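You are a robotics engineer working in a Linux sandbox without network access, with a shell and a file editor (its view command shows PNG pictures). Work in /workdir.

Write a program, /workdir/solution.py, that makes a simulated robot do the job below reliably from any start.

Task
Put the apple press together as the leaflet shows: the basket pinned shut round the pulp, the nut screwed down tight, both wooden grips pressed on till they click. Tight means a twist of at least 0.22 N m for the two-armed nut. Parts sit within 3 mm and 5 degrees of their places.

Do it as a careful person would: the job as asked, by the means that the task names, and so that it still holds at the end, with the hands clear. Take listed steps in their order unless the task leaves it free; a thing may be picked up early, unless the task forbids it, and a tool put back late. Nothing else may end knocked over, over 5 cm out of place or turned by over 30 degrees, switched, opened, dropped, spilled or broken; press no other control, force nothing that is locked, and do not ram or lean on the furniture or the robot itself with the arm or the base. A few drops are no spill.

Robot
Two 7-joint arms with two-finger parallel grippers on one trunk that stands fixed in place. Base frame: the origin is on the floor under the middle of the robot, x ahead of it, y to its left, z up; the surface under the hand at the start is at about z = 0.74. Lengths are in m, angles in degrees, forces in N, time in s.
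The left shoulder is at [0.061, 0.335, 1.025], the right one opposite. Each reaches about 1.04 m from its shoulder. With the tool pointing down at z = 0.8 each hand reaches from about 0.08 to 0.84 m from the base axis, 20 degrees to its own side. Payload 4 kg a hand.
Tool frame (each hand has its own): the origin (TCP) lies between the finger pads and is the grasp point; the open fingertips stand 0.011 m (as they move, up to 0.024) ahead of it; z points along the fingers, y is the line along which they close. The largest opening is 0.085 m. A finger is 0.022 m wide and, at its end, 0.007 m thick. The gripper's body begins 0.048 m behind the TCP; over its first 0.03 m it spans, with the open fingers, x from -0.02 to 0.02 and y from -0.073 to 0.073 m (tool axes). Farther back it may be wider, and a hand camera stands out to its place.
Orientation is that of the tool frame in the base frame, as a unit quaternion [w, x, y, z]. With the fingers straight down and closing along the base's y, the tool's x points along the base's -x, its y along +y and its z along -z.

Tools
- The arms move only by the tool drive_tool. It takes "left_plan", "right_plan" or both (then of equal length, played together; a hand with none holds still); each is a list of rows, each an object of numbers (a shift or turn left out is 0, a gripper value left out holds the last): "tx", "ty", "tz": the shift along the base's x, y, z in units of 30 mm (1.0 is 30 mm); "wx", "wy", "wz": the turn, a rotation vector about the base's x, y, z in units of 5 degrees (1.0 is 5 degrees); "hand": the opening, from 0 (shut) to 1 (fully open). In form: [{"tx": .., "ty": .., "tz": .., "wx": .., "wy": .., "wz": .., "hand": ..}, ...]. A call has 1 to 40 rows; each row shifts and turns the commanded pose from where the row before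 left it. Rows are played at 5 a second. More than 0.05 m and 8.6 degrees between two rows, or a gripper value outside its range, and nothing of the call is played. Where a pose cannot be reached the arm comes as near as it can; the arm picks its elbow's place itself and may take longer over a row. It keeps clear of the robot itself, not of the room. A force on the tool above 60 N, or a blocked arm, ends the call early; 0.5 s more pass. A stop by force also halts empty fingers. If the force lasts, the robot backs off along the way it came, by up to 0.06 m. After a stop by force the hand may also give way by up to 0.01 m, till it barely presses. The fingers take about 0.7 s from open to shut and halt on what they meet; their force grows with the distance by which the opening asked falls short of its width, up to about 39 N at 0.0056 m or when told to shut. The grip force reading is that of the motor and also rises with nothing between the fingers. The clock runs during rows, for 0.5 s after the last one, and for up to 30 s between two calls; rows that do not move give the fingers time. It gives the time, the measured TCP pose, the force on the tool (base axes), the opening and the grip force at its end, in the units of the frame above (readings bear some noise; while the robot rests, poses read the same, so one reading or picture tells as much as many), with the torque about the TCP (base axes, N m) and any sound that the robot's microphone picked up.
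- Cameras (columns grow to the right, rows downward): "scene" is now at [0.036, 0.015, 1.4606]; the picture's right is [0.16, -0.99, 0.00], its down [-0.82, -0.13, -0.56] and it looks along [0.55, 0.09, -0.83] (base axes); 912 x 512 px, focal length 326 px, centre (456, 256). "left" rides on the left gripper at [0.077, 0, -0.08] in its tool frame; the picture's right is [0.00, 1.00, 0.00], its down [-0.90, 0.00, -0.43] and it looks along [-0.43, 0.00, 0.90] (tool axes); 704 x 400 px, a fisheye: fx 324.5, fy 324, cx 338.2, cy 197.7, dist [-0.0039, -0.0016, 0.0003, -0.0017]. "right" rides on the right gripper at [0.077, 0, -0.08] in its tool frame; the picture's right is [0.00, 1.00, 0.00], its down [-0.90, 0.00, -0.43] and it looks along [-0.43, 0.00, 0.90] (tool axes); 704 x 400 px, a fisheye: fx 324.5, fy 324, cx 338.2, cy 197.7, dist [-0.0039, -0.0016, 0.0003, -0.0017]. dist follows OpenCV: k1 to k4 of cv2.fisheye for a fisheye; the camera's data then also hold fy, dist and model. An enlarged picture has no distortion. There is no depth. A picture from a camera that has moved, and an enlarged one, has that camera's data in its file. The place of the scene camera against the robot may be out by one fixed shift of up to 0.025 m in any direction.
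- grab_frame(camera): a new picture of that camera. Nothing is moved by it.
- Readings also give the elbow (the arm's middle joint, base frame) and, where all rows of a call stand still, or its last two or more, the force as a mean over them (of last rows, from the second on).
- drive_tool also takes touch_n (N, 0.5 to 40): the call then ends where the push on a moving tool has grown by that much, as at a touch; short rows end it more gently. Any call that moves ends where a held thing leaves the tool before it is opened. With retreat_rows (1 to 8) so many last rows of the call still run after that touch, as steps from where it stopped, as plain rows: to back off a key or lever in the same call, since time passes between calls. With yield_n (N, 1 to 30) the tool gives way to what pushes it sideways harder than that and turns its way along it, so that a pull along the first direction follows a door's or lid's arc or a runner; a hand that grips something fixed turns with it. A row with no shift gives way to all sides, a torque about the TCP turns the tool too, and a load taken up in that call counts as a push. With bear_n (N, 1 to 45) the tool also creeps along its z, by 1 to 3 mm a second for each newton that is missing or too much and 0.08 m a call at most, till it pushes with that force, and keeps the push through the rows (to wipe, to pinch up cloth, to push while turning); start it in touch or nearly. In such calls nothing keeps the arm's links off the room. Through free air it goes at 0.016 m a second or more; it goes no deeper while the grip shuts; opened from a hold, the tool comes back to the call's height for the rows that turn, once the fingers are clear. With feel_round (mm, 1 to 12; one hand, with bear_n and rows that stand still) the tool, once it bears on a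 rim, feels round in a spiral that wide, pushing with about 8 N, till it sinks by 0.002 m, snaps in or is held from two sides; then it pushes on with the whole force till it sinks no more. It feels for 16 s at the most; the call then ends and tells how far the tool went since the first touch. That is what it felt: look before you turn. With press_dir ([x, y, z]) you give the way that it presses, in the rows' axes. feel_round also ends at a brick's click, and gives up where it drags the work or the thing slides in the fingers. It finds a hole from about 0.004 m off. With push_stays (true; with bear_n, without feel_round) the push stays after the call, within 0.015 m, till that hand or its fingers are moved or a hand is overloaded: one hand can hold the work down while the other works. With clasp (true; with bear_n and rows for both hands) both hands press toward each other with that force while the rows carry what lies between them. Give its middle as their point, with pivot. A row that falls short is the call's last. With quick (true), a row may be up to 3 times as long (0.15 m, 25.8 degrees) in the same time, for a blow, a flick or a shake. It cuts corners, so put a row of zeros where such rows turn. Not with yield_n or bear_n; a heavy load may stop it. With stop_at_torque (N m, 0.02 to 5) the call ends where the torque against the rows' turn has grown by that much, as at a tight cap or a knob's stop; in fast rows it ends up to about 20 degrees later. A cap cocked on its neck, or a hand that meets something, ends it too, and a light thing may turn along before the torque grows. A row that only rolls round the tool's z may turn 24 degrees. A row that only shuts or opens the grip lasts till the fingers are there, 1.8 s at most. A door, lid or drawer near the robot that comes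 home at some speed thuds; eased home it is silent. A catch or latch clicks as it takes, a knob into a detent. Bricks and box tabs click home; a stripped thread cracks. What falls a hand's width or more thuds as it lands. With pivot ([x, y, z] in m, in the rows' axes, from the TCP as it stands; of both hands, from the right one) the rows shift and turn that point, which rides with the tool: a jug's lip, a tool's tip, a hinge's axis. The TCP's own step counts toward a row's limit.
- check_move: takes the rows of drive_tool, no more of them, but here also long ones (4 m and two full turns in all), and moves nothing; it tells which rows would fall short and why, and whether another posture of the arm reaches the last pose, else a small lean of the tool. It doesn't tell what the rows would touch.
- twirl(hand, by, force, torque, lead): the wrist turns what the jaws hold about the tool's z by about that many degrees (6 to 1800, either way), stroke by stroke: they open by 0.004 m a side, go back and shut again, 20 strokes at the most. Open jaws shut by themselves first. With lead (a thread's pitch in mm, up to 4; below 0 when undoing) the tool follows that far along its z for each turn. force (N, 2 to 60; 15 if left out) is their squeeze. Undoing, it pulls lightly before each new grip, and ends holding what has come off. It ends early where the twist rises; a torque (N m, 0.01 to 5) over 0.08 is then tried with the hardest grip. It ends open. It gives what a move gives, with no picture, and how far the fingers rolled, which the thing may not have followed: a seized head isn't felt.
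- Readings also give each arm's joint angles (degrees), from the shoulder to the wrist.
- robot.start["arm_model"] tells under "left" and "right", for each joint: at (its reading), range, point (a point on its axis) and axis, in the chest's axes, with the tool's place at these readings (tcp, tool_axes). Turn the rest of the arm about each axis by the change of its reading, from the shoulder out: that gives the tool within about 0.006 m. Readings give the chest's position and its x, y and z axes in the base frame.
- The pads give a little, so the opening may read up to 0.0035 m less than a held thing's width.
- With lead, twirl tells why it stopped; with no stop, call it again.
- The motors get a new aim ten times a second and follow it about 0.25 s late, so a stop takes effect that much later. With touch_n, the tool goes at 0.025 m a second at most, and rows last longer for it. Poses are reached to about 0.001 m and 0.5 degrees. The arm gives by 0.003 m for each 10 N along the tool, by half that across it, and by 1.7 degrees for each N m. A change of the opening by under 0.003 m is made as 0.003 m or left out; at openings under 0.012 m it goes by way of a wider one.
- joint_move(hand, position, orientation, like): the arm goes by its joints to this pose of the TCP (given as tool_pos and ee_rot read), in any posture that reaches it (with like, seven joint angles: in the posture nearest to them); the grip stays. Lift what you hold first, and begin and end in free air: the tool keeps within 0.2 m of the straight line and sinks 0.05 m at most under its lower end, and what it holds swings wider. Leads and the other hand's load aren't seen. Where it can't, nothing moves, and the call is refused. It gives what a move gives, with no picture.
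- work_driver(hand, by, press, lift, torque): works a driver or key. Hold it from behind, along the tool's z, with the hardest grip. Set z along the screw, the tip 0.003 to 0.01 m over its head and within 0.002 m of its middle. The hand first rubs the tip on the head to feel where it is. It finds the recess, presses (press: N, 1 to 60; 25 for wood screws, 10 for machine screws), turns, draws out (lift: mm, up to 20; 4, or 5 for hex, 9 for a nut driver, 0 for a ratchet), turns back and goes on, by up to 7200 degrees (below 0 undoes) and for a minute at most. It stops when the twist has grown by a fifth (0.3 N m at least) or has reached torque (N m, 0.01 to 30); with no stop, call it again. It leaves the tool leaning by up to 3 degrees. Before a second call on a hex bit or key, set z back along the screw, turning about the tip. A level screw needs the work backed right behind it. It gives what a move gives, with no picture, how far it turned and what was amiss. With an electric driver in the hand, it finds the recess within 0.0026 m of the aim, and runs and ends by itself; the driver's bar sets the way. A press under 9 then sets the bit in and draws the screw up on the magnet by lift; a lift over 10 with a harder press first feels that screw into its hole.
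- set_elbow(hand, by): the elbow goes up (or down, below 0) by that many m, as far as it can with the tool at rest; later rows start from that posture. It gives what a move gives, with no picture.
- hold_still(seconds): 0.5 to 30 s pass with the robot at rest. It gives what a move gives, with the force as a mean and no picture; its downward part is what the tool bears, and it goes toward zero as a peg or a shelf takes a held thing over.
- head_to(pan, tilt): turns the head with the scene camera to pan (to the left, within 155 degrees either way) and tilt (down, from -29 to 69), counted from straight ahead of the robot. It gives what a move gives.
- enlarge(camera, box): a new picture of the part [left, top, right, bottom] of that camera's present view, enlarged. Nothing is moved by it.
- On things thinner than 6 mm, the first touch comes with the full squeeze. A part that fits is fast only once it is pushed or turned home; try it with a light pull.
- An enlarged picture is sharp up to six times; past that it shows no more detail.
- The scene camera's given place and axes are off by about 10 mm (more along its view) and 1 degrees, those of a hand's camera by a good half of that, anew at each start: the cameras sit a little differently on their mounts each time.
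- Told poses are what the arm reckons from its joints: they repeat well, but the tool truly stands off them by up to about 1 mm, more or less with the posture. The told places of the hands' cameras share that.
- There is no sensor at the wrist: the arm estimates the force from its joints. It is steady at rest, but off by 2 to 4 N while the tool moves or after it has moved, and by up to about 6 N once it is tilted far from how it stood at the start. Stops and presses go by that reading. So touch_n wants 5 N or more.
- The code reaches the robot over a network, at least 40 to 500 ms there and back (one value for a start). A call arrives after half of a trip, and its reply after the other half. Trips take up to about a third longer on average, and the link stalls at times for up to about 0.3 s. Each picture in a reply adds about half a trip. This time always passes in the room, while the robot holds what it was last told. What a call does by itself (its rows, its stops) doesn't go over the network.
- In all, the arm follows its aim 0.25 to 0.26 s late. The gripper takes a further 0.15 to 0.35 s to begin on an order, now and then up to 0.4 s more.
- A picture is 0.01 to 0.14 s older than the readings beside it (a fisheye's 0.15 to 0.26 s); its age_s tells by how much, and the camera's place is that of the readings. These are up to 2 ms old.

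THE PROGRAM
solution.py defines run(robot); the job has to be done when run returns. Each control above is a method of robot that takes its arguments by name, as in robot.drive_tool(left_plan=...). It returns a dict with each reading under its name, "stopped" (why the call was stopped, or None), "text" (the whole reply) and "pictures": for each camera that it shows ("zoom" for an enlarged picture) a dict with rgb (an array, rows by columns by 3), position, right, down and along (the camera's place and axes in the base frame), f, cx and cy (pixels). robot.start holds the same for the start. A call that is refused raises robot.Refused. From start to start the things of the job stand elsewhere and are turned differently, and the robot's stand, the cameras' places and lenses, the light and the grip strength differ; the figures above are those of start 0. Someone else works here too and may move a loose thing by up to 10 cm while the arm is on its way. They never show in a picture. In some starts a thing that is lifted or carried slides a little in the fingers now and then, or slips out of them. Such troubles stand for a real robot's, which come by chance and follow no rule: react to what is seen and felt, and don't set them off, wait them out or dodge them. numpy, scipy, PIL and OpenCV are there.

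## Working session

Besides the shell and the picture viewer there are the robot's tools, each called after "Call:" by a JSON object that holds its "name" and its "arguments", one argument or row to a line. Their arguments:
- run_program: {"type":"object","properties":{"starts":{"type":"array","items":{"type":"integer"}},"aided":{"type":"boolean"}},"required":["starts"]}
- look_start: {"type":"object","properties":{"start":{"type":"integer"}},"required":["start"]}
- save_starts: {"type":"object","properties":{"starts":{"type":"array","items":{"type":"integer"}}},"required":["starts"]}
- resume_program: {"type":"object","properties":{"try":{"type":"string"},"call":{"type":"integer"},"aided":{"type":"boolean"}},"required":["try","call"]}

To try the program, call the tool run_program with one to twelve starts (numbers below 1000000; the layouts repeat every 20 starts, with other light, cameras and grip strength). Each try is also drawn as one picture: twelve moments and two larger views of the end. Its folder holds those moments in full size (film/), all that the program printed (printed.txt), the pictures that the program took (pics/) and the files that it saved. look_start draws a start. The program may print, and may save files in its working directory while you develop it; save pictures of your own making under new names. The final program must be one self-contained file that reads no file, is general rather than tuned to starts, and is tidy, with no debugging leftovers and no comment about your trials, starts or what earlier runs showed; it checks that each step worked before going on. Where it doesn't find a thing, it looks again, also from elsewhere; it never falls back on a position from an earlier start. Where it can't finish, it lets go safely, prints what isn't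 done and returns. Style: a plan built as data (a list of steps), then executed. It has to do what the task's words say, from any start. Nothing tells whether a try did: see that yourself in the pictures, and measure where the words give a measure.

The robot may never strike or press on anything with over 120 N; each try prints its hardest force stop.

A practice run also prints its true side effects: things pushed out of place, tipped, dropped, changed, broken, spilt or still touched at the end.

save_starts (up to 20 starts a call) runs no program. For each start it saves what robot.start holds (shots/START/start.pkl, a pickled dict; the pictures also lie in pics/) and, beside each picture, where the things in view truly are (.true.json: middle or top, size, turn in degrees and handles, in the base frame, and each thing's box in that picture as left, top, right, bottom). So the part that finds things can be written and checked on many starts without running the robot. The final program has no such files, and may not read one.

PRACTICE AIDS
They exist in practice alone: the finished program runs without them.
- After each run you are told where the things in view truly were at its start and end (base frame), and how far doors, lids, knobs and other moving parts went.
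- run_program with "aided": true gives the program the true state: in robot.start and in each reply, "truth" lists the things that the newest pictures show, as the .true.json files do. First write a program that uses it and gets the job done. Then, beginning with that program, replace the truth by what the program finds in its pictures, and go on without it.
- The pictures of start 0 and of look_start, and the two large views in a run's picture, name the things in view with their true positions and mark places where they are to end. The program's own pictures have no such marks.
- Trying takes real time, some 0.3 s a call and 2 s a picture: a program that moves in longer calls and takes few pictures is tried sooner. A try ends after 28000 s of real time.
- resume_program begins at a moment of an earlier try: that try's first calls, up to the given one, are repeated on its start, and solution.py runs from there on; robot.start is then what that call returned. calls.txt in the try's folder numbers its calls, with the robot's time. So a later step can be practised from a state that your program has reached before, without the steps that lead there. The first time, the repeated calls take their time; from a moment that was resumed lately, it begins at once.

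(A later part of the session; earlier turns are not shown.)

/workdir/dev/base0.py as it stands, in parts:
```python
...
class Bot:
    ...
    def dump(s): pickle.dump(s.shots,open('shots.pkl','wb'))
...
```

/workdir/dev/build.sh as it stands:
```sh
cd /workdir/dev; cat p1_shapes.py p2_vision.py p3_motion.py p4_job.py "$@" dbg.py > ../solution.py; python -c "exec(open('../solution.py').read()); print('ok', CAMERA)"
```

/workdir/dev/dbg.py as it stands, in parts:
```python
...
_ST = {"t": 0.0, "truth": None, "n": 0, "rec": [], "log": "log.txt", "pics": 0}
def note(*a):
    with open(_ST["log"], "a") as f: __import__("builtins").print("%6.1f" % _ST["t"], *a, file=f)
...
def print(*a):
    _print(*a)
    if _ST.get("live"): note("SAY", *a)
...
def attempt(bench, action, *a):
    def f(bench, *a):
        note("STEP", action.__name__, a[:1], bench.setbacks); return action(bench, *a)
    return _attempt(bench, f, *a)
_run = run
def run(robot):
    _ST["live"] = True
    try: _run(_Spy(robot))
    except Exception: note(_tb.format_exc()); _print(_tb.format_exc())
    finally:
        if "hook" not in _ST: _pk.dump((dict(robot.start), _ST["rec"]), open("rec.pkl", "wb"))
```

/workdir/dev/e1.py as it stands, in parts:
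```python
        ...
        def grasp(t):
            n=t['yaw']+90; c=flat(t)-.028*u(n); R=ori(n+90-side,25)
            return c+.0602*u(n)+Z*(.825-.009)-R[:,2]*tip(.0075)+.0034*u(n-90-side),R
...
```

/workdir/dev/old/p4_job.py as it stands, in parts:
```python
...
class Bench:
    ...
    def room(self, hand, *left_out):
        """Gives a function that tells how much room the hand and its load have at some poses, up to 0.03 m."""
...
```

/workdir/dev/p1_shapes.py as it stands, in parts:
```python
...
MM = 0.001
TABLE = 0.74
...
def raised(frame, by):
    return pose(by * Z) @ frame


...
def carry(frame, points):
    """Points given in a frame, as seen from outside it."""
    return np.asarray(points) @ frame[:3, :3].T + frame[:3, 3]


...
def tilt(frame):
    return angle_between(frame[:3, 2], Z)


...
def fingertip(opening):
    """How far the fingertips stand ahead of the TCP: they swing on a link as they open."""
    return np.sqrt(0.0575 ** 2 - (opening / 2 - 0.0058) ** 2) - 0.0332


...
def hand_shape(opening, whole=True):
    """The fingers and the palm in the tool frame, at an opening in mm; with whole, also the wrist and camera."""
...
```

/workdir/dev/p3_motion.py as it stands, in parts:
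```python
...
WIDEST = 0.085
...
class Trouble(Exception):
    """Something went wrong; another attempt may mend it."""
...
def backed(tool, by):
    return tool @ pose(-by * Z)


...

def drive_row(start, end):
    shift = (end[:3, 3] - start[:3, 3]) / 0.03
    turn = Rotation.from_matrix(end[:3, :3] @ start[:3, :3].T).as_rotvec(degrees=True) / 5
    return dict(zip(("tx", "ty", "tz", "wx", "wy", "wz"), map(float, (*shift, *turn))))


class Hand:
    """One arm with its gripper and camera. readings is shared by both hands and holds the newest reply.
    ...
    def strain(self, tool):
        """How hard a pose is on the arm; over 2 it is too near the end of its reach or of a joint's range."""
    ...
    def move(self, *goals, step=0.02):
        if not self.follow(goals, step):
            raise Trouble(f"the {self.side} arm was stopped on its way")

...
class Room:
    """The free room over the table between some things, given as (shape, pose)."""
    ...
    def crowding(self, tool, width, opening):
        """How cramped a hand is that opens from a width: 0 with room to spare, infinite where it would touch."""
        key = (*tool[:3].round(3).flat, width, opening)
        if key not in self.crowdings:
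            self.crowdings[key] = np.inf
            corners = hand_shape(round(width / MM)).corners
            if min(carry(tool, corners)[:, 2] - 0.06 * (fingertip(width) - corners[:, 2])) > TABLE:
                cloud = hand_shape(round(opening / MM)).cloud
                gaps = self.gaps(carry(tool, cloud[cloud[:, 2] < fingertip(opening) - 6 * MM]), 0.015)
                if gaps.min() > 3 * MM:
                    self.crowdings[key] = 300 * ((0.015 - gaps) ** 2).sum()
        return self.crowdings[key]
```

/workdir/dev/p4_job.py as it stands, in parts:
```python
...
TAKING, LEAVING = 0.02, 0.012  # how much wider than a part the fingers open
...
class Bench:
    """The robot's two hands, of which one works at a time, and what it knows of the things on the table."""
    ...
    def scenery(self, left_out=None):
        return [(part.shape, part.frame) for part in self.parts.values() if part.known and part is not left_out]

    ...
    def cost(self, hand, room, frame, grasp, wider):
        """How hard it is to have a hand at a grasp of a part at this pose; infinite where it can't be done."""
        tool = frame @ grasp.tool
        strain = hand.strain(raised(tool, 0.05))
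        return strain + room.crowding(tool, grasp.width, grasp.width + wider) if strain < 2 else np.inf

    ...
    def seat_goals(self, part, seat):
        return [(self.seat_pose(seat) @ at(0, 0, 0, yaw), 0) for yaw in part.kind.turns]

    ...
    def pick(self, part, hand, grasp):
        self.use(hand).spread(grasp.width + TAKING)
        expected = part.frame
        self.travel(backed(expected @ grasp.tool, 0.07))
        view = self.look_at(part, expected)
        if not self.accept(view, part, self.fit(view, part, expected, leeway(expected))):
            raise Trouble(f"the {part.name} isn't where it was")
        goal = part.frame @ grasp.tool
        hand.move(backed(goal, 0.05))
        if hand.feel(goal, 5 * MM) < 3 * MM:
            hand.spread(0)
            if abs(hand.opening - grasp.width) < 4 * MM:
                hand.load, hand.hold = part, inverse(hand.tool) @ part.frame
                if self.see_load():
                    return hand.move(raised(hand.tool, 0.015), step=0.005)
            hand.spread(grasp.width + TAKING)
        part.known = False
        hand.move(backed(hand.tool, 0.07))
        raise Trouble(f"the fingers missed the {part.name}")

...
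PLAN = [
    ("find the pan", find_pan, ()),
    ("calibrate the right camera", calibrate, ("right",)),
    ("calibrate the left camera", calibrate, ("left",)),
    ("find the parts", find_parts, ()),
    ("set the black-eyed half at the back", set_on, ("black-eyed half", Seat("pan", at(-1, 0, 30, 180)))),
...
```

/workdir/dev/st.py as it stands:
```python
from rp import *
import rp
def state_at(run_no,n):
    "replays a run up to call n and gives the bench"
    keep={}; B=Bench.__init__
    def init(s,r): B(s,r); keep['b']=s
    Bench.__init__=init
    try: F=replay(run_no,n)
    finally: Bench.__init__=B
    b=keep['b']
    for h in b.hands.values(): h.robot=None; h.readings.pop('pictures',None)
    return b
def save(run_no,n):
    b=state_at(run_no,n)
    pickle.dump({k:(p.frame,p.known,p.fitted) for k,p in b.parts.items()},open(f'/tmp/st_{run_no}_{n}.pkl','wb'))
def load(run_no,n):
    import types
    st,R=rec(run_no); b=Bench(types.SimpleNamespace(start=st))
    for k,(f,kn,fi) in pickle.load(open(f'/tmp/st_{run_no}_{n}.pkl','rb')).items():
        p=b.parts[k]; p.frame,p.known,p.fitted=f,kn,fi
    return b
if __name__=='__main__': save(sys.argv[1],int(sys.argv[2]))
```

```bash
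cd /workdir/dev; cat > t16.py <<'E'
from st import *
for run_no,n,name in (('17.4',134,'second pin'),('17.17',362,'first grip')):
    b=load(run_no,n); p=b.parts[name]; room=Room(b.scenery(p)); seat=[a[1] for t,f,a in PLAN if f is set_on and a[0]==name][0]
    print(name,p.frame,{k:(q.frame[:2,3]*1000).round() for k,q in b.parts.items() if q.known and not q.fitted})
    for g in [*p.kind.grasps,*p.kind.aids]:
        T=p.frame@g.tool
        if abs(T[2,1])>.14 or T[2,2]>0: continue
        corners=hand_shape(round(g.width/MM)).corners
        low=min(carry(T,corners)[:,2]-.06*(fingertip(g.width)-corners[:,2]))-TABLE
        print('pitch %.0f lean %.0f slant %.2f low %.1f'%(180-tilt(g.tool),180-tilt(T),T[2,1],low*1000),'crowd %.1f'%room.crowding(T,g.width,g.width+TAKING),['%.1f/%.1f'%(h.strain(raised(T,.05)),min(b.cost(h,room,x,g,LEAVING) for x,_ in b.seat_goals(p,seat))) for h in b.hands.values()])
E
python t16.py
```

```text
second pin [[-0.   -0.52 -0.85  0.66]
 [-0.02 -0.85  0.52  0.14]
 [-1.    0.02 -0.01  0.75]
 [ 0.    0.    0.    1.  ]] {'pan': array([529.,  92.]), 'leaflet': array([830., 157.]), 'disc': array([ 599., -112.]), 'first holder': array([350., 441.]), 'second holder': array([502., 507.]), 'nut': array([ 369., -159.]), 'first spacer': array([ 456., -164.]), 'second spacer': array([333., -28.]), 'washer': array([ 440., -237.]), 'first grip': array([ 533., -238.]), 'second grip': array([ 537., -309.])}
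pitch 30 lean 60 slant -0.02 low -28.8 crowd inf ['7.3/0.0', '4.2/0.7']
pitch 30 lean 60 slant 0.02 low -0.4 crowd inf ['0.2/0.1', '3.9/1.7']
pitch 45 lean 45 slant -0.02 low -0.2 crowd inf ['7.2/0.0', '3.6/inf']
pitch 45 lean 45 slant 0.02 low -0.2 crowd inf ['0.1/0.1', '3.3/inf']
pitch 60 lean 30 slant -0.02 low -0.1 crowd inf ['9.4/0.1', '3.8/inf']
pitch 60 lean 30 slant 0.02 low -0.1 crowd inf ['2.3/0.2', '3.5/inf']
pitch 90 lean 1 slant -0.02 low 0.0 crowd inf ['7.1/0.1', '8.9/inf']
pitch 90 lean 1 slant 0.02 low 0.0 crowd inf ['0.0/0.6', '8.6/inf']
first grip [[ 0.03 -0.53 -0.85  0.51]
 [-0.03 -0.85  0.53 -0.21]
 [-1.    0.01 -0.04  0.75]
 [ 0.    0.    0.    1.  ]] {'pan': array([514., 126.]), 'leaflet': array([784., 199.]), 'first holder': array([421., 517.]), 'second holder': array([546., 514.]), 'second grip': array([ 500., -279.])}
pitch 25 lean 67 slant -0.01 low -47.4 crowd inf ['5.9/0.0', '1.2/0.0']
pitch 30 lean 62 slant -0.01 low -33.3 crowd inf ['5.9/0.0', '1.2/0.0']
pitch 30 lean 62 slant 0.01 low -0.8 crowd inf ['0.3/0.1', '0.1/0.7']
pitch 45 lean 47 slant -0.01 low -0.7 crowd inf ['6.3/0.0', '1.2/0.0']
pitch 45 lean 47 slant 0.01 low -0.7 crowd inf ['0.7/0.1', '0.1/0.6']
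pitch 60 lean 32 slant -0.01 low -0.6 crowd inf ['7.2/0.0', '1.2/0.0']
pitch 60 lean 32 slant 0.01 low -0.6 crowd inf ['1.5/0.2', '0.1/0.5']
pitch 90 lean 2 slant -0.01 low -1.2 crowd inf ['7.6/0.1', '1.2/0.0']
pitch 90 lean 2 slant 0.01 low -1.2 crowd inf ['1.8/0.6', '0.0/1.1']
pitch 135 lean 43 slant -0.01 low -0.4 crowd inf ['224.3/inf', '1.3/inf']
pitch 135 lean 43 slant 0.01 low -0.4 crowd inf ['218.4/inf', '0.1/inf']
```

```bash
cd /workdir/dev; for s in 14 17 18 4 7; do echo "== $s"; grep -B5 -A6 "slipped" ../runs/017_start$s/log.txt | grep -v "  fit \|accept" | cut -c1-170; done
```

```text
== 14
 277.5   > see_load True [-5.27  3.42 39.33] cpu 0.2
 279.7     #138 drive r [ 564.2 -133.3  794.7] yaw 148.9 lean 24.8 F [-0.9, 2.2, -0.4] w 0.04 j7 -119.7  
 282.5       TRUTH pressing disc [558. -99. 756.] tilt 0 yaw -71.0 foot 0.74
 282.5     #139 drive r [551.5 -95.1 947.9] yaw 156.3 lean 23.6 F [-2.6, 0.9, -1.4] w 0.0147 j7 -97.0  ['heard: thud', 'stopped in row 11 (right hand): the held thing lef
 282.5 SAY Setback: the disc slipped out of the fingers.
 282.5 STEP set_on ('disc',) 1
 285.7     #140 drive r [ 506.6 -120.7 1083.8] yaw -154.4 lean 14.2 F [-1.0, 2.2, 0.5] w 0.0 j7 -30.1  
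 285.7   > plan disc ('right', 'pitch 25', 'wrist -70', 'strain 0.06') cpu 0.1
== 17
 187.9   > see_load True [-0.09 -0.16 58.66] cpu 0.2
 190.1     #98 drive l [421.1 516.1 817.6] yaw -148.0 lean 0.2 F [-0.8, 0.9, -0.4] w 0.0147 j7 6.1  
 193.4       TRUTH brass-headed pin [455. 332. 748.] tilt 86 yaw -170.0 foot 0.736
 193.4     #99 drive l [459.4 304.1 867.3] yaw 156.3 lean 0.3 F [0.6, 0.0, -0.8] w 0.0 j7 18.3  ['stopped in row 14 (left hand): the held thing left the tool; the command
 193.4 SAY Setback: the first pin slipped out of the fingers.
 193.4 STEP set_on ('first pin',) 1
 196.2       TRUTH brass-headed pin [455. 334. 747.] tilt 90 yaw -172.0 foot 0.737
 196.2     #100 drive l [ 404.5  309.3 1083.4] yaw 175.6 lean 14.0 F [1.0, -0.9, -0.7] w 0.0 j7 1.8  
--
 799.0   > see_load True [-5.37  4.36 39.59] cpu 0.2
 801.2     #355 drive r [ 521.6 -199.6  792.4] yaw 135.7 lean 25.1 F [-2.0, 1.3, -1.3] w 0.0224 j7 -80.6  
 803.0       TRUTH wooden grip [ 493. -202.  751.] tilt 86 yaw 59.0 foot 0.735
 803.0     #356 drive r [ 513.1 -126.   799.3] yaw 155.6 lean 19.7 F [-1.0, -0.3, 1.1] w 0.0 j7 -67.3  ['stopped in row 6 (right hand): the held thing left the tool; the 
 803.0 SAY Setback: the first grip slipped out of the fingers.
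 803.0 STEP set_on ('first grip',) 1
 806.6     #357 drive r [ 467.  -151.1 1084.3] yaw -155.9 lean 14.2 F [-1.5, 0.3, 0.8] w 0.0 j7 1.8  
== 18
 401.3     #206 drive r [ 502.6 -226.3  763.9] yaw -168.2 lean 0.1 F [0.7, -0.2, 2.7] w 0.0363 j7 52.1  
 401.3   > see_load True [ 0.07 -0.54 23.56] cpu 0.2
 403.5     #208 drive r [ 503.1 -226.5  778.4] yaw -168.1 lean 0.1 F [0.1, -0.9, -0.8] w 0.0363 j7 51.1  
 405.7     #209 drive r [ 501.6 -121.2  784.9] yaw -160.7 lean 0.2 F [-0.5, -1.1, -0.8] w 0.0 j7 41.7  ['stopped in row 8 (right hand): the held thing left the tool; the 
 405.7 SAY Setback: the washer slipped out of the fingers.
 405.7 STEP set_on ('washer',) 1
 409.6       TRUTH thick steel washer [ 502. -172.  744.] tilt 0 yaw -92.0 foot 0.74
 409.6     #210 drive r [ 451.5 -144.7 1084.3] yaw -154.3 lean 14.0 F [0.9, 0.7, -1.1] w 0.0 j7 34.4  
== 4
 223.6   > see_load True [ 0.51  0.97 59.82] cpu 0.6
 226.0     #119 drive l [502.2 505.8 819.1] yaw -155.6 lean 0.2 F [-1.1, 0.0, -2.3] w 0.0147 j7 15.1  
 231.1       TRUTH brass-headed pin [627. 161. 751.] tilt 96 yaw -115.0 foot 0.74
 231.1     #120 drive l [552.3 190.8 926.7] yaw -126.1 lean 0.7 F [-1.0, -0.8, -1.3] w 0.0 j7 -52.8  ['heard: thud', 'stopped in row 22 (left hand): the held thing left t
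 231.1 SAY Setback: the second pin slipped out of the fingers.
 231.1 STEP set_on ('second pin',) 1
 234.3       TRUTH brass-headed pin [640. 160. 747.] tilt 90 yaw -121.0 foot 0.737
 234.3     #121 drive l [ 485.7   85.1 1009. ] yaw -171.1 lean 19.9 F [0.0, -1.0, -1.3] w 0.0 j7 -45.3  
 235.9     #122 drive l [ 485.7   85.1 1008.9] yaw -171.1 lean 19.9 F [-0.1, -1.0, -1.3] w 0.0851 j7 -45.3  
== 7
 242.3   > see_load True [-0.22 -1.09 59.12] cpu 0.2
 244.5     #121 drive l [398.1 482.3 817.8] yaw -149.5 lean 0.3 F [-0.1, -1.9, -3.1] w 0.0149 j7 13.2  
 248.4       TRUTH brass-headed pin [465. 298. 749.] tilt 82 yaw -17.0 foot 0.736
 248.4     #122 drive l [481.5 287.9 898.1] yaw 128.0 lean 0.4 F [-0.5, 0.2, -1.7] w 0.0 j7 47.9  ['stopped in row 17 (left hand): the held thing left the tool; the comma
 248.4 SAY Setback: the second pin slipped out of the fingers.
 248.4 STEP set_on ('second pin',) 1
 251.5       TRUTH brass-headed pin [455. 296. 747.] tilt 90 yaw 2.0 foot 0.74
 251.5     #123 drive l [ 426.2  295.6 1083.5] yaw 173.8 lean 14.0 F [0.8, -1.9, -0.1] w 0.0 j7 1.1  
--
 432.1     #212 drive r [ 408.3 -234.   764.1] yaw -162.1 lean 0.1 F [-2.1, -1.7, 1.1] w 0.0584 j7 -40.6 {'touch_n': 6} 
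 434.1     #213 drive r [ 408.4 -234.1  764.3] yaw -162.1 lean 0.0 F [-2.1, -1.9, 1.2] w 0.0372 j7 -40.5  
 434.1   > see_load True [-0.01 -0.72 23.75] cpu 0.2
 436.0     #215 drive r [ 408.3 -233.7  779.3] yaw -162.1 lean 0.1 F [-2.1, -2.5, -0.4] w 0.0264 j7 -38.7  ['stopped in row 6 (right hand): the held thing left the tool; 
 436.0 SAY Setback: the washer slipped out of the fingers.
 436.0 STEP set_on ('washer',) 1
 440.0     #216 drive r [ 355.4 -249.  1083.9] yaw -163.4 lean 13.8 F [0.3, -0.3, -1.2] w 0.0 j7 22.1  
```

```bash
cd /workdir/dev; python - <<'E'
def sub(f,a,b):
    s=open(f).read(); assert s.count(a)==1,(f,a,s.count(a)); open(f,'w').write(s.replace(a,b))
f='p3_motion.py'
sub(f,'''            corners = hand_shape(round(width / MM)).corners
            if min(carry(tool, corners)[:, 2] - 0.06 * (fingertip(width) - corners[:, 2])) > TABLE:
''','''            if headroom(tool, width) > -2.5 * MM:
''')
sub(f,'''def drive_row(start, end):''','''def headroom(tool, opening):
    """How far a hand could sink before its fingertips touch the table or its body comes close to it."""
    corners = hand_shape(round(opening / MM)).corners
    return min(carry(tool, corners)[:, 2] - 0.06 * (fingertip(opening) - corners[:, 2])) - TABLE


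def drive_row(start, end):''')
f='p4_job.py'
sub(f,'''        goal = part.frame @ grasp.tool
        hand.move(backed(goal, 0.05))
''','''        goal = part.frame @ grasp.tool
        goal = raised(goal, max(-headroom(goal, grasp.width), 0))
        hand.move(backed(goal, 0.05))
''')
sub('dbg.py','''        note("STEP", action.__name__, a[:1], bench.setbacks); return action(bench, *a)
''','''        note("STEP", action.__name__, a[:1], bench.setbacks, "call", _ST["n"])
        _ST.setdefault("states", []).append(dict(n=_ST["n"], step=[i for i, s in enumerate(PLAN) if s[1] is action and s[2][:1] == a[:1]], parts={k: (p.frame, p.known, p.fitted) for k, p in bench.parts.items()}, mounts={k: h.mount for k, h in bench.hands.items()}, tables={k: h.table for k, h in bench.hands.items()}, hand=bench.hand and bench.hand.side))
        return action(bench, *a)
''')
sub('dbg.py','''        if "hook" not in _ST: _pk.dump((dict(robot.start), _ST["rec"]), open("rec.pkl", "wb"))''','''        if "hook" not in _ST: _pk.dump((dict(robot.start), _ST["rec"]), open("rec.pkl", "wb")); _pk.dump(_ST.get("states"), open("states.pkl", "wb"))''')
E
cat build.sh
cat > chaos.py <<'E'


# ===== dev: forced drops =====
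_CH = dict(p=0.6, lo=0.115, hi=9, done=set(), rng=None, names=None)
_lower0, _drive0 = Bench.lower, Hand.drive
def _lower(s, seat):
    h, name = s.hand, s.hand.load.name
    if _CH["rng"] is None: _CH["rng"] = np.random.default_rng(int(h.robot.start["pictures"]["scene"]["rgb"].sum()) + _CH.get("seed", 0))
    if name not in _CH["done"] and (not _CH["names"] or name in _CH["names"]) and _CH["rng"].random() < _CH["p"]: _CH["armed"] = s
    _CH["done"].add(name)
    try: _lower0(s, seat)
    finally: _CH["armed"] = None
def _drive(h, rows, **o):
    b = _CH.get("armed")
    if b and h.load:
        _CH["armed"] = None
        P = h.load.middle + np.cumsum([[r.get(k, 0) * .03 for k in ("tx", "ty", "tz")] for r in rows], 0)
        d = np.linalg.norm(P[:, :2] - b.pan.frame[:2, 3], axis=1) - (0.04 if "half" in h.load.name and _CH["lo"] > .1 else 0)
        ok = [i for i in range(len(rows) - 2) if _CH["lo"] < d[min(i + 2, len(d) - 1)] < _CH["hi"]]
        if ok:
            k = int(_CH["rng"].choice(ok)); rows = [dict(r) for r in (rows + [{"tx": 0.}] * 6)[:min(k + 7, 40)]]
            rows[k]["hand"] = float((h.opening + .007) / WIDEST); rows[min(k + 4, len(rows) - 1)]["hand"] = 0.
            note("CHAOS", h.load.name, "row", k, np.round(P[k + 2] * 1000), "r %.0f" % (d[k + 2] * 1000))
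            part = h.load; _drive0(h, rows); h.load = None; part.known = False
            raise Trouble("the %s was dropped" % part.name)
    return _drive0(h, rows, **o)
Bench.lower, Hand.drive = _lower, _drive
E
python t16.py | grep -v "crowd inf"; sh build.sh chaos.py
```

```text
cd /workdir/dev; cat p1_shapes.py p2_vision.py p3_motion.py p4_job.py "$@" dbg.py > ../solution.py; python -c "exec(open('../solution.py').read()); print('ok', CAMERA)"
second pin [[-0.   -0.52 -0.85  0.66]
 [-0.02 -0.85  0.52  0.14]
 [-1.    0.02 -0.01  0.75]
 [ 0.    0.    0.    1.  ]] {'pan': array([529.,  92.]), 'leaflet': array([830., 157.]), 'disc': array([ 599., -112.]), 'first holder': array([350., 441.]), 'second holder': array([502., 507.]), 'nut': array([ 369., -159.]), 'first spacer': array([ 456., -164.]), 'second spacer': array([333., -28.]), 'washer': array([ 440., -237.]), 'first grip': array([ 533., -238.]), 'second grip': array([ 537., -309.])}
first grip [[ 0.03 -0.53 -0.85  0.51]
 [-0.03 -0.85  0.53 -0.21]
 [-1.    0.01 -0.04  0.75]
 [ 0.    0.    0.    1.  ]] {'pan': array([514., 126.]), 'leaflet': array([784., 199.]), 'first holder': array([421., 517.]), 'second holder': array([546., 514.]), 'second grip': array([ 500., -279.])}
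pitch 30 lean 62 slant 0.01 low -0.8 crowd 0.0 ['0.3/0.1', '0.1/0.7']
pitch 45 lean 47 slant -0.01 low -0.7 crowd 0.0 ['6.3/0.0', '1.2/0.0']
pitch 45 lean 47 slant 0.01 low -0.7 crowd 0.0 ['0.7/0.1', '0.1/0.6']
pitch 60 lean 32 slant -0.01 low -0.6 crowd 0.0 ['7.2/0.0', '1.2/0.0']
pitch 60 lean 32 slant 0.01 low -0.6 crowd 0.0 ['1.5/0.2', '0.1/0.5']
pitch 90 lean 2 slant -0.01 low -1.2 crowd 0.0 ['7.6/0.1', '1.2/0.0']
pitch 90 lean 2 slant 0.01 low -1.2 crowd 0.0 ['1.8/0.6', '0.0/1.1']
ok [[ 0.   -0.9  -0.43  0.08]
 [ 1.    0.    0.    0.  ]
 [ 0.   -0.43  0.9  -0.08]
 [ 0.    0.    0.    1.  ]]
```

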